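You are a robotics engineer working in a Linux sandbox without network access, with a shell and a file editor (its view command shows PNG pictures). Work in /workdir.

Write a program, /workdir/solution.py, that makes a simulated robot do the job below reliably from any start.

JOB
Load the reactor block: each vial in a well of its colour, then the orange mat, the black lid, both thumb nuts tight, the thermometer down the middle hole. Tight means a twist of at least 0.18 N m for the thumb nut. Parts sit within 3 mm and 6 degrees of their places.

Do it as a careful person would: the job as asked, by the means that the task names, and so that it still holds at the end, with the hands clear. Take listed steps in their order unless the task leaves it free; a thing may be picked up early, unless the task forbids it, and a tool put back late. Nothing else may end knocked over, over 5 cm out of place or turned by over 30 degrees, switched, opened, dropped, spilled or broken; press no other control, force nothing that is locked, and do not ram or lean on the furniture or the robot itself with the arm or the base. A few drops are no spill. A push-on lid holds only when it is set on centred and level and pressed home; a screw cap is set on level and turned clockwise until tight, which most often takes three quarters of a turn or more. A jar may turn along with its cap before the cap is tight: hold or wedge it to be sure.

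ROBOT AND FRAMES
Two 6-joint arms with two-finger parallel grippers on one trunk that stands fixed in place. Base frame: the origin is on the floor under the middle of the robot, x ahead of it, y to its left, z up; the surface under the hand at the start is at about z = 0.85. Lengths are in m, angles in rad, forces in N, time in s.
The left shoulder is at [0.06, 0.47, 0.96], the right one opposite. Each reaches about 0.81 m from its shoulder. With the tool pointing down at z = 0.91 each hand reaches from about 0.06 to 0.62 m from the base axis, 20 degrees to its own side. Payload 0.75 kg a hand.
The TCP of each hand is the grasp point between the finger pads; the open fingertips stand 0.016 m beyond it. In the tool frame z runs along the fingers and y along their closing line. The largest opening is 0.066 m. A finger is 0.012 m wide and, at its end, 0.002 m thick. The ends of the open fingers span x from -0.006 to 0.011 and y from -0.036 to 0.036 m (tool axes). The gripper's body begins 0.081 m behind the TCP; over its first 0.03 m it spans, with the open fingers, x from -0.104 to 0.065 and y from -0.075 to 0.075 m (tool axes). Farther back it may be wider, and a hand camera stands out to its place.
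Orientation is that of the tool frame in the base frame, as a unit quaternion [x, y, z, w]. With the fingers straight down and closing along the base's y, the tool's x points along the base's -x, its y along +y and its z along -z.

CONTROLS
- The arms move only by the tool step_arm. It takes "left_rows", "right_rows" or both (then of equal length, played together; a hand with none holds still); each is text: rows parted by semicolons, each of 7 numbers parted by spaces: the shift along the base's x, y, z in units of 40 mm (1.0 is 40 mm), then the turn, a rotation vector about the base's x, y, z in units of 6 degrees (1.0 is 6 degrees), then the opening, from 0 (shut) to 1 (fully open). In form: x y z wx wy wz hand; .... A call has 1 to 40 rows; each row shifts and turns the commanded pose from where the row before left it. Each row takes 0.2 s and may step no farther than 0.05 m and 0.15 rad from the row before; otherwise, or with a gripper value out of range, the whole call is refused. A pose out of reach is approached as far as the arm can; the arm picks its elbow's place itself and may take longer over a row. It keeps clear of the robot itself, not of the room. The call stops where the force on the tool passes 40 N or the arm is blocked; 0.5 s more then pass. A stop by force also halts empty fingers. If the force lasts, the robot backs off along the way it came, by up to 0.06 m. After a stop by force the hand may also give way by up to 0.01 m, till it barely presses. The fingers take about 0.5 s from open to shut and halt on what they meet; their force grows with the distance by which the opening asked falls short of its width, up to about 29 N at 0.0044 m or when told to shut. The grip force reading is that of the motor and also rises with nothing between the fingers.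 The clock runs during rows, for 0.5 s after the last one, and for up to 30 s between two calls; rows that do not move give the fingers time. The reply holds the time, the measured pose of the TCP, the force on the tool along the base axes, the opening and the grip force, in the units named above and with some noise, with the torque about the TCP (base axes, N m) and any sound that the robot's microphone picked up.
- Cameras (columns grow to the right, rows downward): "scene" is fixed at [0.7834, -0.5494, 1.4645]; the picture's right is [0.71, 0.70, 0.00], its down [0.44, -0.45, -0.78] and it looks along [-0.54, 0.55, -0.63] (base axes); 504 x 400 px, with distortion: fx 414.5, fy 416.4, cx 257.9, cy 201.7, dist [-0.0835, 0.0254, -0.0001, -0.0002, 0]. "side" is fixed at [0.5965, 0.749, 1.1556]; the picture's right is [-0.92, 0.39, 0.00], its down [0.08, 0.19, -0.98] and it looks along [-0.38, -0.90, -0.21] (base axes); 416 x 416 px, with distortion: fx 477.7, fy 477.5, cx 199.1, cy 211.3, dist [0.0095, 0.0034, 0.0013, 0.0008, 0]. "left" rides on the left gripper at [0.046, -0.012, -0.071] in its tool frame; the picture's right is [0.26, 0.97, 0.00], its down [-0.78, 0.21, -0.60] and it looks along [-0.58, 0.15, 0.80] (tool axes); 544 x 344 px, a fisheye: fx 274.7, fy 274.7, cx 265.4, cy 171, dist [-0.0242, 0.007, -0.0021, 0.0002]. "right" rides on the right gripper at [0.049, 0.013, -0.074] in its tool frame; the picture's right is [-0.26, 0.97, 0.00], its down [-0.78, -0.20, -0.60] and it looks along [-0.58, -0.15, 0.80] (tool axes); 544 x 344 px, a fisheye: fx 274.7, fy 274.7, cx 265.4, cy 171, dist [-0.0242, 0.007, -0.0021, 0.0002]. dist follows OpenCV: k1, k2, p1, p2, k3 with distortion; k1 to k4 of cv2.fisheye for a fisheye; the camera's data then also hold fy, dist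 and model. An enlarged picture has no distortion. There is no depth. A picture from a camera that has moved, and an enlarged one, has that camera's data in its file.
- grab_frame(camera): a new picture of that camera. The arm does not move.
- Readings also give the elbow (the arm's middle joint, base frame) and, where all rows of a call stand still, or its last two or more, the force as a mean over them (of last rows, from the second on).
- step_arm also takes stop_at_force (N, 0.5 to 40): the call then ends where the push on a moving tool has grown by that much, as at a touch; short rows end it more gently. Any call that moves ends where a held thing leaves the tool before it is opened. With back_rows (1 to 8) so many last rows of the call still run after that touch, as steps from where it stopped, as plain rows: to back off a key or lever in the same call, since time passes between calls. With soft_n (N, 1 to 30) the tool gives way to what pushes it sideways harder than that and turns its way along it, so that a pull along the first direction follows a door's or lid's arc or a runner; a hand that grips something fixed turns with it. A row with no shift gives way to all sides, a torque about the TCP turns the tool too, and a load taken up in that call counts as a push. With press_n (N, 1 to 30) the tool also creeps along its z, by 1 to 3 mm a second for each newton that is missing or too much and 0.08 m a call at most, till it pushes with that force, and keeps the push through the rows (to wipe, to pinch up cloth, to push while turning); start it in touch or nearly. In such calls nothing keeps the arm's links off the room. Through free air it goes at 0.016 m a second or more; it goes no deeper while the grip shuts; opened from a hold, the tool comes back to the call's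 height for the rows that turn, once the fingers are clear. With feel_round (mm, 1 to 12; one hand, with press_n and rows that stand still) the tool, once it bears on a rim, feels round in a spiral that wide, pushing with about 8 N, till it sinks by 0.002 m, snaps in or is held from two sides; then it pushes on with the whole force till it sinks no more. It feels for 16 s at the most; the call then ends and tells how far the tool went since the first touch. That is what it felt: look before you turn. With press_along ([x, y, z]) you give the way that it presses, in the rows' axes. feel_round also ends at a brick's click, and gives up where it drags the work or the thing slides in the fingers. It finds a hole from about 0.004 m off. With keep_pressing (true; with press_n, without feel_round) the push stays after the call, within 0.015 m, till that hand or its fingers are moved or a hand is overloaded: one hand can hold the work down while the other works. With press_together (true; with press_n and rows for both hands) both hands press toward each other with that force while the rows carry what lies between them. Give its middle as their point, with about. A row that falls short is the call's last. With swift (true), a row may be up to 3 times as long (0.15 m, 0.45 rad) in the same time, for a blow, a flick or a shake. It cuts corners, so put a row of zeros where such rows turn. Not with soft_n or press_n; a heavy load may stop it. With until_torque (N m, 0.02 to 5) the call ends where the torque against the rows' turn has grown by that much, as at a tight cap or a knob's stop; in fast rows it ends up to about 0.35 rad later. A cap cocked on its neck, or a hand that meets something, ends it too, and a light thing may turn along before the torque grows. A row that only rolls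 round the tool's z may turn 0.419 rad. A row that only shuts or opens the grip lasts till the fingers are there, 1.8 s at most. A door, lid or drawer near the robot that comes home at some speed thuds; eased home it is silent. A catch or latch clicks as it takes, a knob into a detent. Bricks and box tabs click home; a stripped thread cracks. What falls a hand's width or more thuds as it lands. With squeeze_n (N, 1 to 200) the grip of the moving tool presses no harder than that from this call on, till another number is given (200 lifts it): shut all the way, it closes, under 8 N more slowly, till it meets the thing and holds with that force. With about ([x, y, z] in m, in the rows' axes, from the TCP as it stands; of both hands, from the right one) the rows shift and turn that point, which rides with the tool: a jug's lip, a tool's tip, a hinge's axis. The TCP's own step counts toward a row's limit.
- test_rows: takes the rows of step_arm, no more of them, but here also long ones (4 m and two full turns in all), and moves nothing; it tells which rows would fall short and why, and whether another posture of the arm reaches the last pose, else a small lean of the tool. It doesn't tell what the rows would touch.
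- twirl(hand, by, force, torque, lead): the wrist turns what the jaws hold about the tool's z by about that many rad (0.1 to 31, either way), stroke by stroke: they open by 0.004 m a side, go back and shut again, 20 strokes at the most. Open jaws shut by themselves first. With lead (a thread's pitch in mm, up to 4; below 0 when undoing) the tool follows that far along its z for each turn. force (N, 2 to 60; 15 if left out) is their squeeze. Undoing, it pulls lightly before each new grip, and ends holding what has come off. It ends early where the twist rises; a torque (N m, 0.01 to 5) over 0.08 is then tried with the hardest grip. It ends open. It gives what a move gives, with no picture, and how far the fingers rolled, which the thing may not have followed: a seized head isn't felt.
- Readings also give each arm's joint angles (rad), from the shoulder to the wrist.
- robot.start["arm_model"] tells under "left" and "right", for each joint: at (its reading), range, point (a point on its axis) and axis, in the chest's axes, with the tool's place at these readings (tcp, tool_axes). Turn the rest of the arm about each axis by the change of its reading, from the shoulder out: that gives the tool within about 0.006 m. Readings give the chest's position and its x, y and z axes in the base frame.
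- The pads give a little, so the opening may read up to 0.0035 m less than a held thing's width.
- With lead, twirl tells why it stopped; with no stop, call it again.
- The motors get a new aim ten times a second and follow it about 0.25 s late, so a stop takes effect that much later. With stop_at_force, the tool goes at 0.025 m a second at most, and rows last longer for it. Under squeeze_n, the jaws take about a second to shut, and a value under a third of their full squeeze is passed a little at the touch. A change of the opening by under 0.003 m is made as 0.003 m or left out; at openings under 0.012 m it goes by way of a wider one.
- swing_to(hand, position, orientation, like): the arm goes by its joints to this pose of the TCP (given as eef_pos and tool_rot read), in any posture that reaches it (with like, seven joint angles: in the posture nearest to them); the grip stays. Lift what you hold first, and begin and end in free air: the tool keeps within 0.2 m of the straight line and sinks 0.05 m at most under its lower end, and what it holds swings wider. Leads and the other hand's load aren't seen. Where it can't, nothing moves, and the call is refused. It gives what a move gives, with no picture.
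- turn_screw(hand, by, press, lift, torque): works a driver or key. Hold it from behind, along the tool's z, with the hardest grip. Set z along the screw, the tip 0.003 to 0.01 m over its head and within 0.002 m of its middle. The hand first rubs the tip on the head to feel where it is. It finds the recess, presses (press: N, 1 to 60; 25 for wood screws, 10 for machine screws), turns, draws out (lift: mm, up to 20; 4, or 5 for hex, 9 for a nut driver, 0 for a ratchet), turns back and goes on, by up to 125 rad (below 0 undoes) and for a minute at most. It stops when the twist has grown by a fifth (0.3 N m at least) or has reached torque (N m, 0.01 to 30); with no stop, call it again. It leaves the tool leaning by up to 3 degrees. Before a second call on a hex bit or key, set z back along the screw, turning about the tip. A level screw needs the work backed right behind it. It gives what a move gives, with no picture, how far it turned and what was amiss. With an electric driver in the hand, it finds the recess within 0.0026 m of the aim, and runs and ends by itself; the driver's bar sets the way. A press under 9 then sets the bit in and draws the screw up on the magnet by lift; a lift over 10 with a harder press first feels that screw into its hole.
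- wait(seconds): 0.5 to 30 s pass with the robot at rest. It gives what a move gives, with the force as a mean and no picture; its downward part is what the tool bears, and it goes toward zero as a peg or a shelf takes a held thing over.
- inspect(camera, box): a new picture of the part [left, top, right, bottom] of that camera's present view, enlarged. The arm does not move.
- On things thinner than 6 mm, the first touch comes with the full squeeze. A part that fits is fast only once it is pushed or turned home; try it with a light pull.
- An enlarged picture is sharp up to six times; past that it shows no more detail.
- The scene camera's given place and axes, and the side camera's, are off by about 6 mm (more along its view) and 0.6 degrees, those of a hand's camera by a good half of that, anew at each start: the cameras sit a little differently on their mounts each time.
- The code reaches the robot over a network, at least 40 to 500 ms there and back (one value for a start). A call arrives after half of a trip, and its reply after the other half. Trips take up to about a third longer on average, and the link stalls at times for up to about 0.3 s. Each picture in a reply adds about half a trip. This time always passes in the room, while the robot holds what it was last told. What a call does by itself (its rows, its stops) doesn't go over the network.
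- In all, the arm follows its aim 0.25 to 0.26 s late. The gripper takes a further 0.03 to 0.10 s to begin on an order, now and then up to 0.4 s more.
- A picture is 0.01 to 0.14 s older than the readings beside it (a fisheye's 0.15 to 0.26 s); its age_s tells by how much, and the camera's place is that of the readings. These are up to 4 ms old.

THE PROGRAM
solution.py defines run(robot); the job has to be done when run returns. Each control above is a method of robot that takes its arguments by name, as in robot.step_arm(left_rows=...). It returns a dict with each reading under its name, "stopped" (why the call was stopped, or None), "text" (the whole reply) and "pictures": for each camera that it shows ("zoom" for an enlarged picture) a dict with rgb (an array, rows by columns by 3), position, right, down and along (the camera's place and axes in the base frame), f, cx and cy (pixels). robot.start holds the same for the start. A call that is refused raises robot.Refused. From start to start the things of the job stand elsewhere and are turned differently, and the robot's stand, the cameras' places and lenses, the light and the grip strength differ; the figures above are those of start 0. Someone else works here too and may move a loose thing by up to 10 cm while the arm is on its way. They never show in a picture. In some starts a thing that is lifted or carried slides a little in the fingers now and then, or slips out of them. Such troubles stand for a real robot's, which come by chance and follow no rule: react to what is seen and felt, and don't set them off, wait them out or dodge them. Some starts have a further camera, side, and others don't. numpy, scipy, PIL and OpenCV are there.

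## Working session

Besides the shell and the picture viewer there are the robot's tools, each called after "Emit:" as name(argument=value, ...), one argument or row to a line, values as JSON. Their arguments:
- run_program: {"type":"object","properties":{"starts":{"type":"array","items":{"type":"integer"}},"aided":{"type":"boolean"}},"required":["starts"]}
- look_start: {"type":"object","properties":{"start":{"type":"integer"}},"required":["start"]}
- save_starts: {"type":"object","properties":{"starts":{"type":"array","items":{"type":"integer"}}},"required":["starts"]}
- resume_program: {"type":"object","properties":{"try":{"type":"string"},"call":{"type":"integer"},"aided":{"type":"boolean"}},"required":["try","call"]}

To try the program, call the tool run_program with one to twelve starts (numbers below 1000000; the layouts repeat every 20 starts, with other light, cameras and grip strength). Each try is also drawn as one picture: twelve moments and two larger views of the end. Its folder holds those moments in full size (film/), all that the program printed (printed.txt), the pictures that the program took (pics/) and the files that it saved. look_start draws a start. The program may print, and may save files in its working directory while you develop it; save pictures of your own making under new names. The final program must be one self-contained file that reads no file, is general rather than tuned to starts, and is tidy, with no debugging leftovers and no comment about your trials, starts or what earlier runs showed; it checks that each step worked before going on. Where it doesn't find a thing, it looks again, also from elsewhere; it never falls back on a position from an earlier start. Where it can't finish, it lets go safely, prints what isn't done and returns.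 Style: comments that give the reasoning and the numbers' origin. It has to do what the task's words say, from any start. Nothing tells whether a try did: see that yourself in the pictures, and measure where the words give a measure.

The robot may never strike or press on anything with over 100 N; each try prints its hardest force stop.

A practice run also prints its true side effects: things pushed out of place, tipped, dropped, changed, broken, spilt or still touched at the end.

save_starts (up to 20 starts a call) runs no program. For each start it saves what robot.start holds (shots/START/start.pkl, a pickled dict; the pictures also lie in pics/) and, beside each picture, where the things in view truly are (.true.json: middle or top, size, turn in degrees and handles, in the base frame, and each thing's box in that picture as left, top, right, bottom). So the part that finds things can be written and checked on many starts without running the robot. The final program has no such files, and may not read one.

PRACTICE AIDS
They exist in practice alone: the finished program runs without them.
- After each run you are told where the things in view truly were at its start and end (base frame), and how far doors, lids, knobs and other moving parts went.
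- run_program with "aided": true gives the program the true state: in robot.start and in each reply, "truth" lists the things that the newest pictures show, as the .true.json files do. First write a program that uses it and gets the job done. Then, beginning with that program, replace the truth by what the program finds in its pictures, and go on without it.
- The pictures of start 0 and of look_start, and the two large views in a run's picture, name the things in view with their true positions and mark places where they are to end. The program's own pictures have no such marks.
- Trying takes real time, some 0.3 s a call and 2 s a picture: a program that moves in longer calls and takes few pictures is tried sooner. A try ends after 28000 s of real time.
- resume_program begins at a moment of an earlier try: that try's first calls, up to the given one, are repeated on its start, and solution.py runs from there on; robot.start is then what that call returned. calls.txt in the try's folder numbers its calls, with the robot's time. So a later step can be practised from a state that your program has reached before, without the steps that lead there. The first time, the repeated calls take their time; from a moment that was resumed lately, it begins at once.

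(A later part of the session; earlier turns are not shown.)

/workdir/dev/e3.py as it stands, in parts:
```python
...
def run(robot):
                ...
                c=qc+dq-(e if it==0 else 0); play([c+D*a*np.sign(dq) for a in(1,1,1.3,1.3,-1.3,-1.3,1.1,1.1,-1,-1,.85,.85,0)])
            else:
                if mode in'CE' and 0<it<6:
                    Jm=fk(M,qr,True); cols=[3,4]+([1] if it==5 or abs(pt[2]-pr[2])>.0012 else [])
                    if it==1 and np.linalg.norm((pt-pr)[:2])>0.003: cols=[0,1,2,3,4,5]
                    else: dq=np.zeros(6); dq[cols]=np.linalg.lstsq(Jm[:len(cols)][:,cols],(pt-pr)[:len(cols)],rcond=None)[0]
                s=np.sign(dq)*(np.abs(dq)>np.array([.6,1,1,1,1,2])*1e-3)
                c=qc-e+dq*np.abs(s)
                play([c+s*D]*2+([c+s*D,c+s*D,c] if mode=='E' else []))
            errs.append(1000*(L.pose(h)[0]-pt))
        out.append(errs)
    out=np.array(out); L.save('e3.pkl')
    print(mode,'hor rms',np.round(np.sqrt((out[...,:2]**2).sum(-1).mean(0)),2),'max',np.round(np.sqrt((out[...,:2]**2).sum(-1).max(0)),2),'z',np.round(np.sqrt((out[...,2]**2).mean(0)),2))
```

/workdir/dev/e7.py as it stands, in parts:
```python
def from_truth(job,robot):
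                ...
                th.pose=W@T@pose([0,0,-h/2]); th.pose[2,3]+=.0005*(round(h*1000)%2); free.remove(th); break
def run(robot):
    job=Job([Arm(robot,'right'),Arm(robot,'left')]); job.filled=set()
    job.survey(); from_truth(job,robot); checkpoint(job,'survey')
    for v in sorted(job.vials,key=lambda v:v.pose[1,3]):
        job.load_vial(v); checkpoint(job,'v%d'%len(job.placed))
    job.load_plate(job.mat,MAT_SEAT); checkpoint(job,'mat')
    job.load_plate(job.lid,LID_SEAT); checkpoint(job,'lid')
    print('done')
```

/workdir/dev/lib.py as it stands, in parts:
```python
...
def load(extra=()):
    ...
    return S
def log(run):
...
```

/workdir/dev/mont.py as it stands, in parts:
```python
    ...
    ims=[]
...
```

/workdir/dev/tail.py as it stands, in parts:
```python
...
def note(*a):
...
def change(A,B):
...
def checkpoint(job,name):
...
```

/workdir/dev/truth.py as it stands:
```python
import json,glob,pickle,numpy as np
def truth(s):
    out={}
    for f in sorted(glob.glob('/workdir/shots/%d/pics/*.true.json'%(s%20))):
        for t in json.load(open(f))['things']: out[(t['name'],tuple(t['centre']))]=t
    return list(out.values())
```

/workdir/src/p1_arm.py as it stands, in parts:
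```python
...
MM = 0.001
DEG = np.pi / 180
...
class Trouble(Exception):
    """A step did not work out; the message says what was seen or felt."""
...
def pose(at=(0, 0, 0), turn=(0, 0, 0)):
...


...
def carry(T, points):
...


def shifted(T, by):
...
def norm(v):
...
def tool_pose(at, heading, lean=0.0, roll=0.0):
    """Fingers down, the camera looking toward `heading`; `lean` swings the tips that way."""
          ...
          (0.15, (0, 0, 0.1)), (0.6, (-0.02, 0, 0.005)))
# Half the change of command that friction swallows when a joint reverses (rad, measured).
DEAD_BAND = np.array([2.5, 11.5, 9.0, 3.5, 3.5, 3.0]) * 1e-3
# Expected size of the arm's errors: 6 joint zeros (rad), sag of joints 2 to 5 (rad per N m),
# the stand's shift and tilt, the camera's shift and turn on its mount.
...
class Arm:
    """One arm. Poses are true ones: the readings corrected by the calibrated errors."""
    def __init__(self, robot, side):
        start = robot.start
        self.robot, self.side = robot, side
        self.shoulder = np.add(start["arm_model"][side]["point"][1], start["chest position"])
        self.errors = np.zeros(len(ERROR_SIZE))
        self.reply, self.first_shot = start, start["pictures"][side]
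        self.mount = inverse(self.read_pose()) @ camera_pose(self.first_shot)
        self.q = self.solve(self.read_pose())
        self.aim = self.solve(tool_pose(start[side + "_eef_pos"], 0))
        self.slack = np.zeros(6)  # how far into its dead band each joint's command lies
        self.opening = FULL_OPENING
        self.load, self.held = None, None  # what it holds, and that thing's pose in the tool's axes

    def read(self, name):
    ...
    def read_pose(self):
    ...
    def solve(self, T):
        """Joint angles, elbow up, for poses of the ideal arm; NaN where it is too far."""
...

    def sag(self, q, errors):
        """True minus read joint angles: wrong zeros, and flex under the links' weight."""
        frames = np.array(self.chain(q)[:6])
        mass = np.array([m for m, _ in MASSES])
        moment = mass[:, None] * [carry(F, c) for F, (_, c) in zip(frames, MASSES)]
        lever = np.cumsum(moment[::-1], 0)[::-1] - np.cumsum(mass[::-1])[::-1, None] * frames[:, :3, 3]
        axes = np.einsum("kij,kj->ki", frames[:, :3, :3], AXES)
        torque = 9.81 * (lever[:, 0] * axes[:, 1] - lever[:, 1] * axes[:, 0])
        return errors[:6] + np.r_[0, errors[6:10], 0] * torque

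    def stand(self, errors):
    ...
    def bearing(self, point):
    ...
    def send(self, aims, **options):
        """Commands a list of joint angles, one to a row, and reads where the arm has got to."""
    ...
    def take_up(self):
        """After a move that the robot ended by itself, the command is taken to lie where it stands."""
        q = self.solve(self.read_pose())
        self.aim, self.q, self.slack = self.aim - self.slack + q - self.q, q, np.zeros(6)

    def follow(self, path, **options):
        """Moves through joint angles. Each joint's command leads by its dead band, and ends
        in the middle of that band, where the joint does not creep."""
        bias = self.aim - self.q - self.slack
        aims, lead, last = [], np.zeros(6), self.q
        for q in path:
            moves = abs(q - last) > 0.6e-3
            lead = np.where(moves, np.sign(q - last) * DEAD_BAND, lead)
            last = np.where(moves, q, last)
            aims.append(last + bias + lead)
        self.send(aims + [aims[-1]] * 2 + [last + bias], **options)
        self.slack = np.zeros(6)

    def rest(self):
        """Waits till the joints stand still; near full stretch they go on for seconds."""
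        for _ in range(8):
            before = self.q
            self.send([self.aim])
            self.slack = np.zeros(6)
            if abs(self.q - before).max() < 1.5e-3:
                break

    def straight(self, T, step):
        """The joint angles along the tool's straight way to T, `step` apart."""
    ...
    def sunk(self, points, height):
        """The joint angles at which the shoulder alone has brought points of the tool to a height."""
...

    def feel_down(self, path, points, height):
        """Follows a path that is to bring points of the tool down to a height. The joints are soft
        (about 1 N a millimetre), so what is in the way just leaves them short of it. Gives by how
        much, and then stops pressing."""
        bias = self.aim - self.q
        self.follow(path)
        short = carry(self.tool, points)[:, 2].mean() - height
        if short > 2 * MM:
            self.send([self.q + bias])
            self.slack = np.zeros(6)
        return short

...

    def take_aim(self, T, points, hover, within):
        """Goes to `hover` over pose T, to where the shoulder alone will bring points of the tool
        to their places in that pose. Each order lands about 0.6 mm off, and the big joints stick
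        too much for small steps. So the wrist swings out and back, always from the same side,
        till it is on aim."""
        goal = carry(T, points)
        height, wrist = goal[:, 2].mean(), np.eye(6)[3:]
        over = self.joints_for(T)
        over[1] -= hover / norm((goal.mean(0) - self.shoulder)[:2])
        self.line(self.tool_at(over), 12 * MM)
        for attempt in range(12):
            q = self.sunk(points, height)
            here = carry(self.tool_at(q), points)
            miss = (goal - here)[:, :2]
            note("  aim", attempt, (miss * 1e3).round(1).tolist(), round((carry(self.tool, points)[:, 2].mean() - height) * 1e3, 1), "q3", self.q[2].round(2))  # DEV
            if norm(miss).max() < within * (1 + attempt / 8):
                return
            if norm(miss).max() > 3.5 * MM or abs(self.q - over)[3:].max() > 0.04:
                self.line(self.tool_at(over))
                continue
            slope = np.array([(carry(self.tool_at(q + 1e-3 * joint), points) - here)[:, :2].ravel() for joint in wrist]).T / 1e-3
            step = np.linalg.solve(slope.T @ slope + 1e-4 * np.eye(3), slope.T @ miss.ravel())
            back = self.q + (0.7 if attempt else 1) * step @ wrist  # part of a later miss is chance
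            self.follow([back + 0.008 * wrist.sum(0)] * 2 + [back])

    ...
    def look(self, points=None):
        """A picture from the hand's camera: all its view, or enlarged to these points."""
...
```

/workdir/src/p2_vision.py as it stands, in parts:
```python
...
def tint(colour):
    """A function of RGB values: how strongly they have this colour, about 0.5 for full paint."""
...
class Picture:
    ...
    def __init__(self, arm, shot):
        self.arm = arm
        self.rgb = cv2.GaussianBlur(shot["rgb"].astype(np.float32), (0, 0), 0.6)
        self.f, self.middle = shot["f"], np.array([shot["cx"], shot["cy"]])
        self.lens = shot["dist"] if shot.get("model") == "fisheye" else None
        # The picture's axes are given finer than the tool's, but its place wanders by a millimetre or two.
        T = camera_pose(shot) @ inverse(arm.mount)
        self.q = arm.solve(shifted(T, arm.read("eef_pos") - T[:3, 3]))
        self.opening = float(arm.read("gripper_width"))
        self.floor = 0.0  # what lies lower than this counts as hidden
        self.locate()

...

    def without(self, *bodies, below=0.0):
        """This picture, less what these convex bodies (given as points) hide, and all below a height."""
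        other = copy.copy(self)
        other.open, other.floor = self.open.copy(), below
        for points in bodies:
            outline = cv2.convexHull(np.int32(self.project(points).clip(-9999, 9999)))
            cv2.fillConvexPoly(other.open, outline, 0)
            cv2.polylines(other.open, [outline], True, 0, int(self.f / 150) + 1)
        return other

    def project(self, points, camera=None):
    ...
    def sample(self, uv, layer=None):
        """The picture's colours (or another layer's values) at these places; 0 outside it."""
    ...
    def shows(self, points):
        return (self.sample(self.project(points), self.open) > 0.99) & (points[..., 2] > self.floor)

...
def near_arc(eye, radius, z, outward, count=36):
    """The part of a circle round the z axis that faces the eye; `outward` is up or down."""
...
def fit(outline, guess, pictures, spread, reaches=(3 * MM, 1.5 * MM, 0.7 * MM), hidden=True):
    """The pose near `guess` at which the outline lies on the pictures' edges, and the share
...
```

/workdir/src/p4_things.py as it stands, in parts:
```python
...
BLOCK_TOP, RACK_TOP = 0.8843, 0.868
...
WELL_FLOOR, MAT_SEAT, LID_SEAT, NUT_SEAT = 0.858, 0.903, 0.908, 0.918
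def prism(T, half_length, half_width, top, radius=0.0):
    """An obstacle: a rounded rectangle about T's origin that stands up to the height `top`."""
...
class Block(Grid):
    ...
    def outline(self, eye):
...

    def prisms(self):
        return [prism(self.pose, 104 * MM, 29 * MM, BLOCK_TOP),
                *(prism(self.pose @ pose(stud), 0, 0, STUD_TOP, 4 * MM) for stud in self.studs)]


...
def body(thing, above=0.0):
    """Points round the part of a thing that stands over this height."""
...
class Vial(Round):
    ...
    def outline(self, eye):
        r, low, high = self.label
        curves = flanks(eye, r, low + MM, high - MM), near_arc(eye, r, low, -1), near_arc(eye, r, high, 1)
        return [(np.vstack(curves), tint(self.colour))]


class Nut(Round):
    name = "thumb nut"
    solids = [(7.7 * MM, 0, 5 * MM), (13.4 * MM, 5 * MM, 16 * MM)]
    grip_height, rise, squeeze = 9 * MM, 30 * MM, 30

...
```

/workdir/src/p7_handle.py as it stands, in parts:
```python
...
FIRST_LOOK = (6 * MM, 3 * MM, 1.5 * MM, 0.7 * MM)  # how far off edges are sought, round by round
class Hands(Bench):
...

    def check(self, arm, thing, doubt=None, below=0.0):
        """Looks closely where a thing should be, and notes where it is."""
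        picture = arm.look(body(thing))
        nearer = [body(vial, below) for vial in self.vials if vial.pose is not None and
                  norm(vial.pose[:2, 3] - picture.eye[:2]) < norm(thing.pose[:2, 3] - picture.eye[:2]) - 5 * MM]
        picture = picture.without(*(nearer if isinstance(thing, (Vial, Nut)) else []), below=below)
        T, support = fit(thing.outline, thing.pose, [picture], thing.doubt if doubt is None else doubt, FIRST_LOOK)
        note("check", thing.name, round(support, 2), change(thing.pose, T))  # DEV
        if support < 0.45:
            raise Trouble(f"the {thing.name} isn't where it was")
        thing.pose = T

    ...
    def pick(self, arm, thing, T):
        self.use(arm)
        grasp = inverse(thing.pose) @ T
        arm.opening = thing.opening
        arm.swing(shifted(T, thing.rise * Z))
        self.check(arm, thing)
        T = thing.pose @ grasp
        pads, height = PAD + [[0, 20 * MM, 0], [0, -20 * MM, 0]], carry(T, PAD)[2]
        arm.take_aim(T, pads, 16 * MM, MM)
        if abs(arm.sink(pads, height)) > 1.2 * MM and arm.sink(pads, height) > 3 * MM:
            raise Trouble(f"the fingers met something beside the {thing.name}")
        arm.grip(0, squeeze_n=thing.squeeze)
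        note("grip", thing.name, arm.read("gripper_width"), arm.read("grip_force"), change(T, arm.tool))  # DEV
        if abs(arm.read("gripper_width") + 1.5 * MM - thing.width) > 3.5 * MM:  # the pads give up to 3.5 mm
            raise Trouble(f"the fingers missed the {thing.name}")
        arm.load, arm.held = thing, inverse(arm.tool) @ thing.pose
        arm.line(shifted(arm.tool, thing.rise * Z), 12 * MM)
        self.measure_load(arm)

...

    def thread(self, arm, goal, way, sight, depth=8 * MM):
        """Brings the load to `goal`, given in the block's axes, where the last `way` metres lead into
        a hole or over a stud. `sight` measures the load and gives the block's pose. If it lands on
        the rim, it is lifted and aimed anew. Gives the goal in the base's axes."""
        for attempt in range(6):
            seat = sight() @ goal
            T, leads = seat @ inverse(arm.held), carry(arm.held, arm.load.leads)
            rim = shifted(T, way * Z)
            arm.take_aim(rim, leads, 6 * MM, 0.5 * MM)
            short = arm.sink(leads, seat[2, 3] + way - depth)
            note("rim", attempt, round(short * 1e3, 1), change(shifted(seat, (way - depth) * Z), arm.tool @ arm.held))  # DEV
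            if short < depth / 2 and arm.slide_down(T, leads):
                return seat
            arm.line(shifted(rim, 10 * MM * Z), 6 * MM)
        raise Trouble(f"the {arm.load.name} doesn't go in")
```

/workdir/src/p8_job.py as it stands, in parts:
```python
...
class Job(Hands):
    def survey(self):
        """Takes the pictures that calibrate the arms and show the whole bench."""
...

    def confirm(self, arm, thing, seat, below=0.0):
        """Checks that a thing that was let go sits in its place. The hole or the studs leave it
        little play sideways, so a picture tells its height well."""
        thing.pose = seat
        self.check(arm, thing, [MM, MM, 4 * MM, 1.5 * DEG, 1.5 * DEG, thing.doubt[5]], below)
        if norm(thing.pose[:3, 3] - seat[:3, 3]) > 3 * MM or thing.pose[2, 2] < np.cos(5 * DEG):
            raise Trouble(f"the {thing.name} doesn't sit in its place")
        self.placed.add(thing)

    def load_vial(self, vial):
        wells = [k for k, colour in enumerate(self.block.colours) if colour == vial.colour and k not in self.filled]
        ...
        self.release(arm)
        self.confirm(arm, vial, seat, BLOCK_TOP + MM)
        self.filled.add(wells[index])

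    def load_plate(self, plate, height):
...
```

Emit:
run_program(
  starts=[58,63,46],
)

```text
start 58: the program ran to its end; ended at 144 s after 63 calls; force stops 0; side effects: none; picture: runs/017_start58/film.png
truly, at the start (base frame, m): reactor block middle [0.49, -0.11, 0.891], turned -90.0 degrees; red vial middle [0.46, 0.203, 0.872], turned -71.0 degrees; yellow vial middle [0.568, 0.192, 0.872], turned -96.0 degrees; green vial middle [0.423, 0.218, 0.872], turned 92.0 degrees; blue vial middle [0.425, 0.024, 0.872], turned -48.0 degrees; purple vial middle [0.347, 0.118, 0.872], turned -8.0 degrees; blue vial middle [0.508, 0.025, 0.872], turned 127.0 degrees; purple vial middle [0.41, 0.251, 0.872], turned -8.0 degrees; red vial middle [0.433, -0.016, 0.872], turned -157.0 degrees; yellow vial middle [0.355, 0.154, 0.872], turned 167.0 degrees; green vial middle [0.373, 0.215, 0.872], turned -45.0 degrees; seal mat middle [0.6, -0.185, 0.862], turned -101.0 degrees; reactor lid middle [0.38, -0.164, 0.865], turned -86.0 degrees; thermometer middle [0.569, 0.147, 0.904], turned -90.0 degrees; thumb nut middle [0.56, 0.011, 0.858], turned 46.0 degrees; thumb nut middle [0.361, 0.015, 0.858], turned -113.0 degrees
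truly, at the end (base frame, m): reactor block middle [0.49, -0.11, 0.891], turned -90.0 degrees; red vial middle [0.46, 0.203, 0.872], turned -71.0 degrees; yellow vial middle [0.568, 0.192, 0.872], turned -96.0 degrees; green vial middle [0.423, 0.218, 0.872], turned 92.0 degrees; blue vial middle [0.425, 0.024, 0.872], turned -48.0 degrees; purple vial middle [0.347, 0.118, 0.872], turned -8.0 degrees; blue vial middle [0.508, 0.025, 0.872], turned 127.0 degrees; purple vial middle [0.41, 0.251, 0.872], turned -8.0 degrees; red vial middle [0.433, -0.016, 0.872], turned -157.0 degrees; yellow vial middle [0.355, 0.154, 0.872], turned 167.0 degrees; green vial middle [0.373, 0.215, 0.872], turned -45.0 degrees; seal mat middle [0.6, -0.185, 0.862], turned -101.0 degrees; reactor lid middle [0.38, -0.164, 0.865], turned -86.0 degrees; thermometer middle [0.569, 0.147, 0.904], turned -90.0 degrees; thumb nut middle [0.56, 0.011, 0.858], turned 46.0 degrees; thumb nut middle [0.361, 0.015, 0.858], turned -113.0 degrees
r [7.1 4.6 7.4 9.  6.5 6.2] [2.1 0.9 1.4 1.1 1.5 0.8]
r [ 6.3  8.3  7.5 10.1  7.6  6.8] [1.  0.9 2.4 0.7 1.2 1. ]
r [ 7.8 12.6  7.1  8.6  7.3  6.1] [1.6 1.  1.9 2.5 2.3 1.7]
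l [11.   6.2  7.7  6.3  7.4 11.2] [3.4 1.5 1.  2.  1.3 4.7]
l [7.  9.3 9.3 7.9 8.  4.8] [1.6 1.3 1.9 2.1 2.1 1.7]
l [ 8.7 15.4 10.5  6.9  9.3  8. ] [1.1 1.8 3.1 1.3 1.8 0.9]

start 63: the program ran to its end; ended at 118 s after 62 calls; force stops 0; side effects: none; picture: runs/017_start63/film.png
truly, at the start (base frame, m): reactor block middle [0.378, -0.171, 0.891], turned -90.0 degrees; red vial middle [0.479, 0.148, 0.872], turned 160.0 degrees; yellow vial middle [0.379, 0.237, 0.872], turned 109.0 degrees; green vial middle [0.412, -0.034, 0.872], turned -28.0 degrees; blue vial middle [0.259, 0.048, 0.872], turned 127.0 degrees; purple vial middle [0.391, 0.193, 0.872], turned 156.0 degrees; blue vial middle [0.427, 0.055, 0.876], turned 163.0 degrees; purple vial middle [0.353, -0.042, 0.872], turned -80.0 degrees; red vial middle [0.468, -0.041, 0.872], turned 171.0 degrees; yellow vial middle [0.386, 0.154, 0.872], turned 3.0 degrees; green vial middle [0.441, 0.146, 0.872], turned -24.0 degrees; seal mat middle [0.473, -0.173, 0.862], turned -96.0 degrees; reactor lid middle [0.278, -0.155, 0.865], turned -92.0 degrees; thermometer middle [0.469, 0.097, 0.904], turned -90.0 degrees; thumb nut middle [0.269, 0.151, 0.858], turned 95.0 degrees; thumb nut middle [0.325, 0.158, 0.858], turned -33.0 degrees
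truly, at the end (base frame, m): reactor block middle [0.378, -0.171, 0.891], turned -90.0 degrees; red vial middle [0.479, 0.148, 0.872], turned 160.0 degrees; yellow vial middle [0.379, 0.237, 0.872], turned 109.0 degrees; green vial middle [0.412, -0.034, 0.872], turned -28.0 degrees; blue vial middle [0.259, 0.048, 0.872], turned 127.0 degrees; purple vial middle [0.391, 0.193, 0.872], turned 156.0 degrees; blue vial middle [0.427, 0.055, 0.876], turned 163.0 degrees; purple vial middle [0.353, -0.042, 0.872], turned -80.0 degrees; red vial middle [0.468, -0.041, 0.872], turned 171.0 degrees; yellow vial middle [0.386, 0.154, 0.872], turned 3.0 degrees; green vial middle [0.441, 0.146, 0.872], turned -24.0 degrees; seal mat middle [0.473, -0.173, 0.862], turned -96.0 degrees; reactor lid middle [0.278, -0.155, 0.865], turned -92.0 degrees; thermometer middle [0.469, 0.097, 0.904], turned -90.0 degrees; thumb nut middle [0.269, 0.151, 0.858], turned 95.0 degrees; thumb nut middle [0.325, 0.158, 0.858], turned -33.0 degrees
r [8.9 7.6 8.8 7.7 5.9 8.2] [1.6 0.7 1.  1.4 0.9 2. ]
r [7.5 9.9 9.4 9.5 7.5 6.2] [1.1 1.1 0.7 0.8 1.8 1.8]
r [ 9.7 13.3  6.8  7.9  8.7  8.8] [0.8 1.2 1.4 1.3 2.  1.2]
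l [6.6 6.8 8.5 7.7 7.5 8.2] [3.9 1.6 1.7 1.2 1.7 3.5]
l [7.2 7.2 7.1 7.4 6.2 8.2] [1.5 1.  0.7 2.6 1.3 1. ]
l [ 7.1 12.9  9.7  9.   9.4  7.8] [0.4 2.1 3.  0.4 1.6 1.1]

start 46: the program ran to its end; ended at 115 s after 63 calls; force stops 0; side effects: none; picture: runs/017_start46/film.png
truly, at the start (base frame, m): reactor block middle [0.366, -0.036, 0.891], turned -87.0 degrees; red vial middle [0.465, 0.091, 0.872], turned -174.0 degrees; yellow vial middle [0.297, 0.31, 0.872], turned -36.0 degrees; green vial middle [0.388, 0.109, 0.872], turned 31.0 degrees; blue vial middle [0.342, 0.113, 0.872], turned -160.0 degrees; purple vial middle [0.423, 0.12, 0.872], turned 77.0 degrees; blue vial middle [0.463, 0.301, 0.872], turned 2.0 degrees; purple vial middle [0.247, 0.297, 0.872], turned 72.0 degrees; red vial middle [0.253, 0.167, 0.872], turned 50.0 degrees; yellow vial middle [0.249, 0.213, 0.872], turned 82.0 degrees; green vial middle [0.408, 0.323, 0.872], turned 31.0 degrees; seal mat middle [0.486, -0.043, 0.862], turned -74.0 degrees; reactor lid middle [0.26, -0.017, 0.865], turned -91.0 degrees; thermometer middle [0.469, 0.247, 0.904], turned -90.0 degrees; thumb nut middle [0.264, 0.117, 0.858], turned 21.0 degrees; thumb nut middle [0.352, 0.312, 0.858], turned 144.0 degrees
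truly, at the end (base frame, m): reactor block middle [0.366, -0.036, 0.891], turned -87.0 degrees; red vial middle [0.465, 0.091, 0.872], turned -174.0 degrees; yellow vial middle [0.297, 0.31, 0.872], turned -36.0 degrees; green vial middle [0.388, 0.109, 0.872], turned 31.0 degrees; blue vial middle [0.342, 0.113, 0.872], turned -160.0 degrees; purple vial middle [0.423, 0.12, 0.872], turned 77.0 degrees; blue vial middle [0.463, 0.301, 0.872], turned 2.0 degrees; purple vial middle [0.247, 0.297, 0.872], turned 72.0 degrees; red vial middle [0.253, 0.167, 0.872], turned 50.0 degrees; yellow vial middle [0.249, 0.213, 0.872], turned 82.0 degrees; green vial middle [0.408, 0.323, 0.872], turned 31.0 degrees; seal mat middle [0.486, -0.043, 0.862], turned -74.0 degrees; reactor lid middle [0.26, -0.017, 0.865], turned -91.0 degrees; thermometer middle [0.469, 0.247, 0.904], turned -90.0 degrees; thumb nut middle [0.264, 0.117, 0.858], turned 21.0 degrees; thumb nut middle [0.352, 0.312, 0.858], turned 144.0 degrees
r [8.1 5.5 7.6 8.1 5.2 9.3] [3.2 1.2 1.2 1.4 1.7 3. ]
r [6.9 9.  8.3 8.6 7.9 7. ] [0.5 0.9 1.5 0.7 1.1 1.6]
r [ 7.1 15.8 10.2  7.8  7.6  5.8] [0.8 1.5 2.7 1.6 0.7 1. ]
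l [ 7.9  6.1  6.7  7.7  5.6 10.2] [1.4 1.3 0.8 1.1 1.8 2. ]
l [7.9 7.9 6.9 7.8 7.3 7.3] [1.9 1.6 2.3 2.2 2.6 2.8]
l [ 9.  13.1  6.5  6.2  7.1  7.3] [0.5 0.6 0.5 0.9 1.7 1.5]
```

```bash
cd /workdir; cat > dev/f7.py <<'EOF'
from lib import *
S=load(); L=log('014_start46'); a=S.Arm(types.SimpleNamespace(start=L[0][2]),'left')
e=np.zeros(21); e[6:10]=1
for at in ([.22,.52,1.08],[.35,.3,1.0],[.42,.12,1.0],[.35,.03,.93],[.5,.1,.93]):
    q=a.solve(S.tool_pose(at,a.bearing(at),10*S.DEG)); print(at,q,a.sag(q,e))
EOF
python3 dev/f7.py
```

```text
[0.22, 0.52, 1.08] [ 0.3  -0.75  2.13 -0.    1.59  0.  ] [ 0.    0.71  3.72 -0.    0.25  0.  ]
[0.35, 0.3, 1.0] [-0.53 -0.16  1.97  0.    1.16 -0.  ] [ 0.    3.87  3.69 -0.    0.25  0.  ]
[0.42, 0.12, 1.0] [-0.77  0.39  1.25 -0.    1.33  0.  ] [ 0.    6.91  3.78 -0.    0.25  0.  ]
[0.35, 0.03, 0.93] [-0.99  0.51  1.27 -0.    1.18 -0.  ] [0.   7.42 3.7  0.   0.25 0.  ]
[0.5, 0.1, 0.93] [-0.7   0.71  0.93  0.    1.32 -0.  ] [0.   8.27 3.78 0.   0.25 0.  ]
```

```bash
cd /workdir; python3 dev/mont.py v/a.png 3 500 $(ls runs/014_start40/pics/*zoom.png | tail -1) $(ls runs/014_start63/pics/*zoom.png | tail -1) $(ls runs/016_start46/pics/*zoom.png | tail -13 | head -1)
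```

```text
(no output)
```

View /workdir/v/a.png

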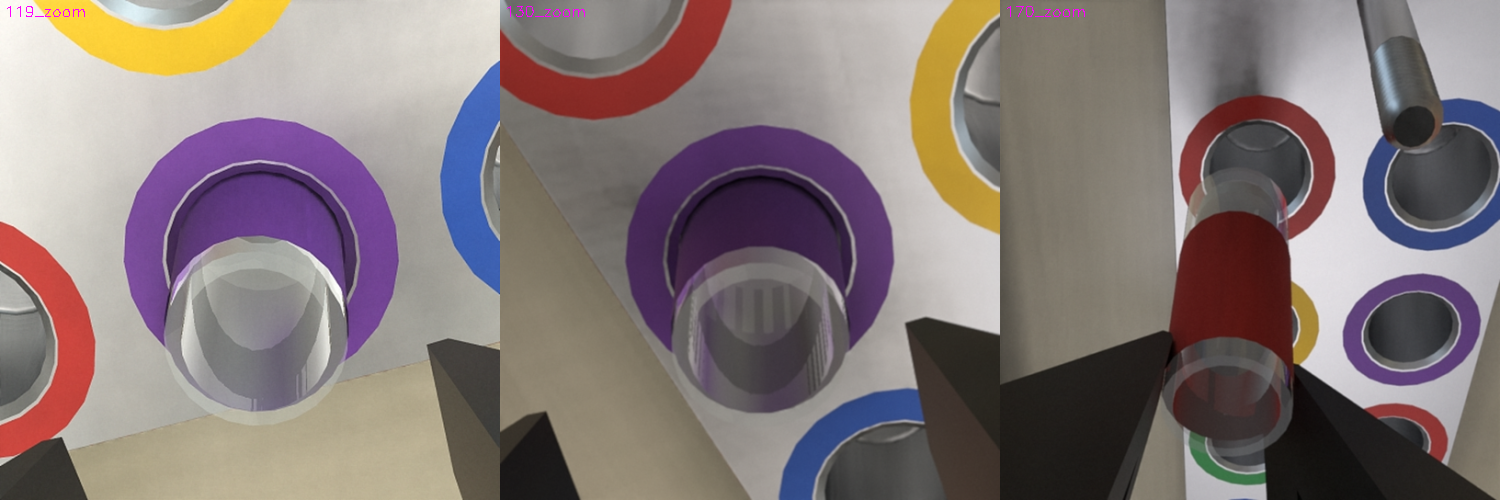

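```bash
cd /workdir; head -12 runs/016_start46/notes.txt; grep -A14 '^146' runs/016_start46/notes.txt
```

```text
69 0 route red vial left to goal cost 5.0 0.2 0.7 lean [10, 10]
74 98 check red vial 1.0 0.2 -0.5 1.2 / 0.2 -0.4 -0.0
75 100   aim 0 [[0.4, -1.4], [0.3, -1.4]] 11.3 q3 1.13
76 102   aim 1 [[0.6, -0.8], [0.6, -0.9]] 12.8 q3 1.13
81 108 grip red vial 0.0143 18.5 2.8 -2.2 2.3 / -0.6 -0.6 -0.2
86 112 load red vial 0.98 -0.7 1.2 -0.5 / -0.7 0.3 0.1 pad [ 1.9 -2.3 38.7]
89 119 CHECKPOINT over
91 119 load red vial 1.0 -0.2 0.1 0.9 / 0.1 0.3 -0.0 pad [ 1.4 -2.  39.6]
93 120 block 0.98 -1.2 0.1 2.0 / 0.1 -0.5 0.2
95 121 sight vial-well [4.300e-01 1.000e-02 1.845e+01] tilt [-0.5 -0.4] 1.0 0.98 held -2.7 0.1 -0.5 / 0.2 0.1 -0.1 block -0.0 -0.1 0.0 / -0.0 -0.1 0.0
96 123   aim 0 [[0.8, -0.9]] 6.5 q3 1.15
97 125   aim 1 [[0.5, -1.2]] 7.2 q3 1.14
146 163 sight vial-well [ 0.48  2.8  13.52] tilt [ 0.3 -0.1] 1.0 0.96 held -2.4 0.2 0.1 / 0.0 0.1 -0.1 block 0.0 -0.0 0.1 / 0.0 -0.1 -0.0
147 164   aim 0 [[0.8, -0.9]] 6.2 q3 1.14
148 166   aim 1 [[0.4, -0.4]] 7.8 q3 1.14
149 168   aim 2 [[-0.5, 0.2]] 8.9 q3 1.14
150 169   aim 3 [[-0.0, 1.2]] 9.1 q3 1.13
151 171   aim 4 [[-0.6, -0.0]] 9.0 q3 1.13
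152 173   aim 5 [[-1.6, 1.1]] 9.2 q3 1.13
153 175   aim 6 [[1.5, -0.6]] 9.2 q3 1.14
154 177   aim 7 [[0.7, -0.2]] 8.7 q3 1.14
155 178   aim 8 [[1.0, -0.4]] 9.0 q3 1.14
156 180   aim 9 [[-1.4, 1.1]] 8.8 q3 1.14
157 182   aim 10 [[0.0, 0.1]] 8.7 q3 1.14
159 183 hover vial-well [-1.09  0.49  8.16] tilt [0.6 0.4] 1.0 0.96 held -2.3 -0.4 -0.7 / 0.3 -0.1 -0.1 block 0.1 -0.2 -0.1 / -0.0 -0.1 0.0
160 185 rim 3 (0, -1) 0.3 by readings [ 0.42 -1.91 -5.75]
162 186 rim vial-well [-0.63  0.4  -5.63] tilt [ 1.7 -0.2] 0.84 0.93 held -2.3 -1.4 -0.1 / -2.2 -0.2 -0.1 block -0.2 -0.3 -0.0 / -0.1 -0.1 -0.1
```

```bash
cd /workdir; python3 - <<'EOF'
s=open('src/p1_arm.py').read()
s=s.replace("""# Half the change of command that friction swallows when a joint reverses (rad, measured).
DEAD_BAND = np.array([2.5, 11.5, 9.0, 3.5, 3.5, 3.0]) * 1e-3
""","")
s=s.replace('''    def sag(self, q, errors):
        """True minus read joint angles: wrong zeros, and flex under the links' weight."""
        frames''','''    def torques(self, q):
        """What the links' weight puts on each joint, N m."""
        frames''')
s=s.replace('''        torque = 9.81 * (lever[:, 0] * axes[:, 1] - lever[:, 1] * axes[:, 0])
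        return errors[:6] + np.r_[0, errors[6:10], 0] * torque
''','''        return 9.81 * (lever[:, 0] * axes[:, 1] - lever[:, 1] * axes[:, 0])

    def sag(self, q, errors):
        """True minus read joint angles: wrong zeros, and flex under load."""
        return errors[:6] + np.r_[0, errors[6:10], 0] * self.torques(q)

    def dead_band(self, q):
        """Half the change of command that friction swallows when a joint reverses (rad, measured)."""
        return 0.003 + 0.0015 * abs(self.torques(q))
''')
s=s.replace("""        q = self.solve(self.read_pose())
        self.slack = np.clip(self.slack + aims[-1] - self.aim - (q - self.q), -DEAD_BAND, DEAD_BAND)
        self.aim, self.q = aims[-1], q
""","""        self.aim, self.q = aims[-1], self.solve(self.read_pose())
""")
s=s.replace("""        self.slack = np.zeros(6)  # how far into its dead band each joint's command lies
""","")
s=s.replace("""        self.aim, self.q, self.slack = self.aim - self.slack + q - self.q, q, np.zeros(6)
""","""        self.aim, self.q = self.aim + q - self.q, q
""")
s=s.replace("        bias = self.aim - self.q - self.slack\n","        bias, band = self.aim - self.q, self.dead_band(path[-1])\n")
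s=s.replace("np.sign(q - last) * DEAD_BAND","np.sign(q - last) * band")
s=s.replace("""[last + bias], **options)
        self.slack = np.zeros(6)
""","""[last + bias], **options)
""")
s=s.replace("""            self.send([self.aim])
            self.slack = np.zeros(6)
""","""            self.send([self.aim])
""")
a=s.index("    def feel_down("); b=s.index("    def take_aim(")
s=s[:a]+'''    def level(self, points):
        return carry(self.tool, points)[:, 2].mean()

    def sink(self, points, height, path=None):
        """Brings points of the tool down to a height: along a path, or else by the shoulder alone,
        which keeps the aim best (to 0.3 mm). The joints are soft, about 1 N a millimetre, so what is
        in the way just leaves the tool short, even after a further nudge. Gives by how much."""
        def by_shoulder(to):
            q = self.sunk(points, to)
            return np.linspace(self.q, q, int(abs(q[1] - self.q[1]) / 0.008) + 2)[1:]

        bias = self.aim - self.q
        self.follow(by_shoulder(height) if path is None else path)
        while (before := self.level(points)) > height + 1.5 * MM:
            self.follow(by_shoulder(max(height, before - 4 * MM)))
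            note("  nudge", round((before - height) * 1e3, 1), round((self.level(points) - height) * 1e3, 1))  # DEV
            if self.level(points) > before - MM:
                break
        short = self.level(points) - height
        if short > 2.5 * MM:  # stop pressing
            self.send([self.q + bias])
        return short

    def slide_down(self, T, points):
        """Goes straight down to T, a centimetre at a time. False if something holds the tool up."""
        way = self.level(points) - carry(T, points)[:, 2].mean()
        for height in np.linspace(way, 0, int(abs(way) / (10 * MM)) + 2)[1:]:
            stage = shifted(T, height * Z)
            short = self.sink(points, carry(stage, points)[:, 2].mean(), self.straight(stage, 4 * MM))
            note("  slide", round(height * 1e3), round(short * 1e3, 1), change(stage, self.tool))  # DEV
            if short > 3 * MM:
                return False
        return True

'''+s[b:]
open('src/p1_arm.py','w').write(s)

s=open('src/p7_handle.py').read()
s=s.replace("        if abs(arm.sink(pads, height)) > 1.2 * MM and arm.sink(pads, height) > 3 * MM:","        if arm.sink(pads, height) > 3 * MM:")
s=s.replace("depth=8 * MM","depth=7 * MM").replace("if short < depth / 2 and","if short < 2.5 * MM and")
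s=s.replace('''    def check(self, arm, thing, doubt=None, below=0.0):
        """Looks closely where a thing should be, and notes where it is."""
        picture = arm.look(body(thing))
        nearer = [body(vial, below) for''','''    def check(self, arm, thing):
        """Looks closely where a thing should be, and notes where it is."""
        picture = arm.look(body(thing))
        nearer = [body(vial) for''')
s=s.replace("else []), below=below)","else []))").replace("thing.doubt if doubt is None else doubt, FIRST_LOOK","thing.doubt, FIRST_LOOK")
open('src/p7_handle.py','w').write(s)

s=open('src/p2_vision.py').read()
s=s.replace("        self.floor = 0.0  # what lies lower than this counts as hidden\n","")
s=s.replace('''    def without(self, *bodies, below=0.0):
        """This picture, less what these convex bodies (given as points) hide, and all below a height."""''','''    def without(self, *bodies):
        """This picture, less what these convex bodies (given as points) hide."""''')
s=s.replace("other.open, other.floor = self.open.copy(), below","other.open = self.open.copy()")
s=s.replace("return (self.sample(self.project(points), self.open) > 0.99) & (points[..., 2] > self.floor)","return self.sample(self.project(points), self.open) > 0.99")
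open('src/p2_vision.py','w').write(s)

s=open('src/p4_things.py').read()
s=s.replace('''        return [(np.vstack(curves), tint(self.colour))]

''','''        return [(np.vstack(curves), tint(self.colour))]

    def seated_outline(self, eye):
        """In a well, only the label's upper edge stands out from the ring of the same colour."""
        return [(near_arc(eye, self.label[0], self.label[2], 1, 60), tint(self.colour))]

''')
s=s.replace('''    def prisms(self):
        return [prism(self.pose, 104 * MM, 29 * MM, carry''','''    def seated_outline(self, eye):
        return self.outline(eye)

    def prisms(self):
        return [prism(self.pose, 104 * MM, 29 * MM, carry''')
open('src/p4_things.py','w').write(s)

s=open('src/p8_job.py').read()
a=s.index("    def confirm("); b=s.index("    def load_vial(")
s=s[:a]+'''    def confirm(self, arm, thing, seat):
        """Checks that a thing that was let go sits in its place. The hole or the studs leave it
        little play sideways, so a picture tells its height well."""
        thing.pose = seat
        doubt = [0.7 * MM, 0.7 * MM, 4 * MM, DEG, DEG, thing.doubt[5]]
        T, support = fit(thing.seated_outline, seat, [arm.look(body(thing, BLOCK_TOP))], doubt)
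        note("confirm", thing.name, round(support, 2), change(seat, T))  # DEV
        if support < 0.5 or norm(T[:3, 3] - seat[:3, 3]) > 3 * MM:
            raise Trouble(f"the {thing.name} doesn't sit in its place")
        self.placed.add(thing)

'''+s[b:]
s=s.replace("self.confirm(arm, vial, seat, BLOCK_TOP + MM)","self.confirm(arm, vial, seat)")
open('src/p8_job.py','w').write(s)
EOF
grep -n slack src/p1_arm.py; python3 - <<'EOF'
s=open('/workdir/dev/e7.py').read()
a=s.index('def run(')
s=s[:a]+'''def run(robot):
    job=Job([Arm(robot,'right'),Arm(robot,'left')]); job.filled=set()
    job.survey(); from_truth(job,robot); checkpoint(job,'survey')
    for v in sorted(job.vials,key=lambda v:v.pose[1,3]):
        job.load_vial(v); checkpoint(job,'v%d'%len(job.placed))
    job.load_plate(job.mat,MAT_SEAT); checkpoint(job,'mat')
    job.load_plate(job.lid,LID_SEAT); checkpoint(job,'lid')
    print('done')
'''
open('/workdir/dev/e7.py','w').write(s)
EOF
dev/build.sh dev/e7.py
```

```text
(no output)
```

Emit:
run_program(
  starts=[40,46,58,63],
  aided=true,
)

```text
start 40: the program ran to its end; ended at 216 s after 134 calls; force stops 0; side effects: none; picture: runs/018_start40/film.png
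truly, at the start (base frame, m): reactor block middle [0.391, -0.184, 0.891], turned -84.0 degrees; red vial middle [0.433, -0.032, 0.872], turned 105.0 degrees; yellow vial middle [0.329, 0.196, 0.872], turned 158.0 degrees; green vial middle [0.268, -0.027, 0.872], turned -74.0 degrees; blue vial middle [0.259, 0.208, 0.872], turned 115.0 degrees; purple vial middle [0.349, -0.034, 0.872], turned -95.0 degrees; blue vial middle [0.301, 0.055, 0.876], turned 138.0 degrees; purple vial middle [0.248, 0.04, 0.872], turned 89.0 degrees; red vial middle [0.283, 0.161, 0.872], turned -157.0 degrees; yellow vial middle [0.258, 0.119, 0.872], turned 40.0 degrees; green vial middle [0.477, 0.232, 0.872], turned 76.0 degrees; seal mat middle [0.504, -0.164, 0.862], turned -85.0 degrees; reactor lid middle [0.275, -0.179, 0.865], turned -80.0 degrees; thermometer middle [0.469, 0.097, 0.904], turned -90.0 degrees; thumb nut middle [0.354, 0.098, 0.876], turned -144.0 degrees; thumb nut middle [0.356, 0.148, 0.858], turned 16.0 degrees
truly, at the end (base frame, m): reactor block middle [0.391, -0.184, 0.891], turned -84.0 degrees; red vial middle [0.407, -0.182, 0.88], turned 106.0 degrees; yellow vial middle [0.329, 0.196, 0.872], turned 158.0 degrees; green vial middle [0.268, -0.027, 0.872], turned -74.0 degrees; blue vial middle [0.259, 0.208, 0.872], turned 115.0 degrees; purple vial middle [0.403, -0.153, 0.88], turned 0.0 degrees; blue vial middle [0.301, 0.055, 0.876], turned 138.0 degrees; purple vial middle [0.248, 0.04, 0.872], turned 89.0 degrees; red vial middle [0.283, 0.161, 0.872], turned -157.0 degrees; yellow vial middle [0.258, 0.119, 0.872], turned 40.0 degrees; green vial middle [0.477, 0.232, 0.872], turned 76.0 degrees; seal mat middle [0.504, -0.164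, 0.862], turned -85.0 degrees; reactor lid middle [0.275, -0.179, 0.865], turned -80.0 degrees; thermometer middle [0.469, 0.097, 0.904], turned -90.0 degrees; thumb nut middle [0.354, 0.098, 0.876], turned -144.0 degrees; thumb nut middle [0.356, 0.148, 0.858], turned 16.0 degrees
   ~~~~~~~~~~~~~^^^
  File "solution.py", line 1211, in load_vial
    self.confirm(arm, vial, seat)
    ~~~~~~~~~~~~^^^^^^^^^^^^^^^^^
  File "solution.py", line 1200, in confirm
    raise Trouble(f"the {thing.name} doesn't sit in its place")
<run_path>.Trouble: the red vial doesn't sit in its place

start 46: the program ran to its end; ended at 945 s after 607 calls; force stops 0; side effects: rx lid is still touched; picture: runs/018_start46/film.png
truly, at the start (base frame, m): reactor block middle [0.366, -0.036, 0.891], turned -87.0 degrees; red vial middle [0.465, 0.091, 0.872], turned -174.0 degrees; yellow vial middle [0.297, 0.31, 0.872], turned -36.0 degrees; green vial middle [0.388, 0.109, 0.872], turned 31.0 degrees; blue vial middle [0.342, 0.113, 0.872], turned -160.0 degrees; purple vial middle [0.423, 0.12, 0.872], turned 77.0 degrees; blue vial middle [0.463, 0.301, 0.872], turned 2.0 degrees; purple vial middle [0.247, 0.297, 0.872], turned 72.0 degrees; red vial middle [0.253, 0.167, 0.872], turned 50.0 degrees; yellow vial middle [0.249, 0.213, 0.872], turned 82.0 degrees; green vial middle [0.408, 0.323, 0.872], turned 31.0 degrees; seal mat middle [0.486, -0.043, 0.862], turned -74.0 degrees; reactor lid middle [0.26, -0.017, 0.865], turned -91.0 degrees; thermometer middle [0.469, 0.247, 0.904], turned -90.0 degrees; thumb nut middle [0.264, 0.117, 0.858], turned 21.0 degrees; thumb nut middle [0.352, 0.312, 0.858], turned 144.0 degrees
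truly, at the end (base frame, m): reactor block middle [0.366, -0.035, 0.891], turned -88.0 degrees; red vial middle [0.348, 0.024, 0.88], turned 84.0 degrees; yellow vial middle [0.382, -0.064, 0.88], turned -19.0 degrees; green vial middle [0.351, -0.036, 0.88], turned -7.0 degrees; blue vial middle [0.378, 0.025, 0.88], turned -112.0 degrees; purple vial middle [0.38, -0.004, 0.88], turned 116.0 degrees; blue vial middle [0.352, -0.066, 0.88], turned -4.0 degrees; purple vial middle [0.353, -0.096, 0.88], turned 147.0 degrees; red vial middle [0.381, -0.035, 0.88], turned -32.0 degrees; yellow vial middle [0.35, -0.006, 0.88], turned 15.0 degrees; green vial middle [0.383, -0.095, 0.88], turned -143.0 degrees; seal mat middle [0.366, -0.035, 0.905], turned -87.0 degrees; reactor lid middle [0.278, -0.043, 0.972], turned -87.0 degrees; thermometer middle [0.469, 0.247, 0.904], turned -90.0 degrees; thumb nut middle [0.264, 0.117, 0.858], turned 21.0 degrees; thumb nut middle [0.352, 0.312, 0.858], turned 144.0 degrees
solution.py:448: RuntimeWarning: invalid value encountered in cast
  outline = cv2.convexHull(np.int32(self.project(points).clip(-9999, 9999)))
"solution.py", line 1142, in thread
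    seat = sight() @ goal
           ~~~~~^^
  File "solution.py", line 1221, in sight
    T = self.sight_block(arm)
  File "solution.py", line 1189, in sight_block
    raise Trouble("the block isn't where it was")
<run_path>.Trouble: the block isn't where it was

start 58: the program ran to its end; ended at 1479 s after 749 calls; force stops 0; side effects: rx lid is still touched; picture: runs/018_start58/film.png
truly, at the start (base frame, m): reactor block middle [0.49, -0.11, 0.891], turned -90.0 degrees; red vial middle [0.46, 0.203, 0.872], turned -71.0 degrees; yellow vial middle [0.568, 0.192, 0.872], turned -96.0 degrees; green vial middle [0.423, 0.218, 0.872], turned 92.0 degrees; blue vial middle [0.425, 0.024, 0.872], turned -48.0 degrees; purple vial middle [0.347, 0.118, 0.872], turned -8.0 degrees; blue vial middle [0.508, 0.025, 0.872], turned 127.0 degrees; purple vial middle [0.41, 0.251, 0.872], turned -8.0 degrees; red vial middle [0.433, -0.016, 0.872], turned -157.0 degrees; yellow vial middle [0.355, 0.154, 0.872], turned 167.0 degrees; green vial middle [0.373, 0.215, 0.872], turned -45.0 degrees; seal mat middle [0.6, -0.185, 0.862], turned -101.0 degrees; reactor lid middle [0.38, -0.164, 0.865], turned -86.0 degrees; thermometer middle [0.569, 0.147, 0.904], turned -90.0 degrees; thumb nut middle [0.56, 0.011, 0.858], turned 46.0 degrees; thumb nut middle [0.361, 0.015, 0.858], turned -113.0 degrees
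truly, at the end (base frame, m): reactor block middle [0.489, -0.111, 0.891], turned -90.0 degrees; red vial middle [0.474, -0.05, 0.88], turned 18.0 degrees; yellow vial middle [0.504, -0.14, 0.88], turned -110.0 degrees; green vial middle [0.504, -0.171, 0.88], turned -67.0 degrees; blue vial middle [0.474, -0.141, 0.88], turned -144.0 degrees; purple vial middle [0.474, -0.171, 0.88], turned 141.0 degrees; blue vial middle [0.504, -0.051, 0.88], turned 127.0 degrees; purple vial middle [0.504, -0.081, 0.88], turned 22.0 degrees; red vial middle [0.504, -0.111, 0.88], turned -172.0 degrees; yellow vial middle [0.474, -0.08, 0.88], turned -111.0 degrees; green vial middle [0.474, -0.11, 0.88], turned -99.0 degrees; seal mat middle [0.488, -0.111, 0.905], turned -90.0 degrees; reactor lid middle [0.399, -0.116, 0.972], turned 89.0 degrees; thermometer middle [0.569, 0.147, 0.904], turned -90.0 degrees; thumb nut middle [0.56, 0.011, 0.858], turned 46.0 degrees; thumb nut middle [0.361, 0.015, 0.858], turned -113.0 degrees
solution.py:448: RuntimeWarning: invalid value encountered in cast
  outline = cv2.convexHull(np.int32(self.project(points).clip(-9999, 9999)))
"solution.py", line 1142, in thread
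    seat = sight() @ goal
           ~~~~~^^
  File "solution.py", line 1221, in sight
    T = self.sight_block(arm)
  File "solution.py", line 1189, in sight_block
    raise Trouble("the block isn't where it was")
<run_path>.Trouble: the block isn't where it was

start 63: the program ran to its end; ended at 220 s after 137 calls; force stops 0; side effects: none; picture: runs/018_start63/film.png
truly, at the start (base frame, m): reactor block middle [0.378, -0.171, 0.891], turned -90.0 degrees; red vial middle [0.479, 0.148, 0.872], turned 160.0 degrees; yellow vial middle [0.379, 0.237, 0.872], turned 109.0 degrees; green vial middle [0.412, -0.034, 0.872], turned -28.0 degrees; blue vial middle [0.259, 0.048, 0.872], turned 127.0 degrees; purple vial middle [0.391, 0.193, 0.872], turned 156.0 degrees; blue vial middle [0.427, 0.055, 0.876], turned 163.0 degrees; purple vial middle [0.353, -0.042, 0.872], turned -80.0 degrees; red vial middle [0.468, -0.041, 0.872], turned 171.0 degrees; yellow vial middle [0.386, 0.154, 0.872], turned 3.0 degrees; green vial middle [0.441, 0.146, 0.872], turned -24.0 degrees; seal mat middle [0.473, -0.173, 0.862], turned -96.0 degrees; reactor lid middle [0.278, -0.155, 0.865], turned -92.0 degrees; thermometer middle [0.469, 0.097, 0.904], turned -90.0 degrees; thumb nut middle [0.269, 0.151, 0.858], turned 95.0 degrees; thumb nut middle [0.325, 0.158, 0.858], turned -33.0 degrees
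truly, at the end (base frame, m): reactor block middle [0.378, -0.171, 0.891], turned -90.0 degrees; red vial middle [0.479, 0.148, 0.872], turned 160.0 degrees; yellow vial middle [0.379, 0.237, 0.872], turned 109.0 degrees; green vial middle [0.412, -0.034, 0.872], turned -28.0 degrees; blue vial middle [0.259, 0.048, 0.872], turned 127.0 degrees; purple vial middle [0.391, 0.193, 0.872], turned 156.0 degrees; blue vial middle [0.427, 0.055, 0.876], turned 163.0 degrees; purple vial middle [0.393, -0.141, 0.88], turned 9.0 degrees; red vial middle [0.393, -0.17, 0.88], turned -127.0 degrees; yellow vial middle [0.386, 0.154, 0.872], turned 3.0 degrees; green vial middle [0.441, 0.146, 0.872], turned -24.0 degrees; seal mat middle [0.473, -0.173, 0.862], turned -96.0 degrees; reactor lid middle [0.278, -0.155, 0.865], turned -92.0 degrees; thermometer middle [0.469, 0.097, 0.904], turned -90.0 degrees; thumb nut middle [0.269, 0.151, 0.858], turned 95.0 degrees; thumb nut middle [0.325, 0.158, 0.858], turned -33.0 degrees
solution.py:448: RuntimeWarning: invalid value encountered in cast
  outline = cv2.convexHull(np.int32(self.project(points).clip(-9999, 9999)))
   ~~~~~~~~~~~~~^^^
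  File "solution.py", line 1211, in load_vial
    self.confirm(arm, vial, seat)
    ~~~~~~~~~~~~^^^^^^^^^^^^^^^^^
  File "solution.py", line 1200, in confirm
    raise Trouble(f"the {thing.name} doesn't sit in its place")
<run_path>.Trouble: the red vial doesn't sit in its place
```

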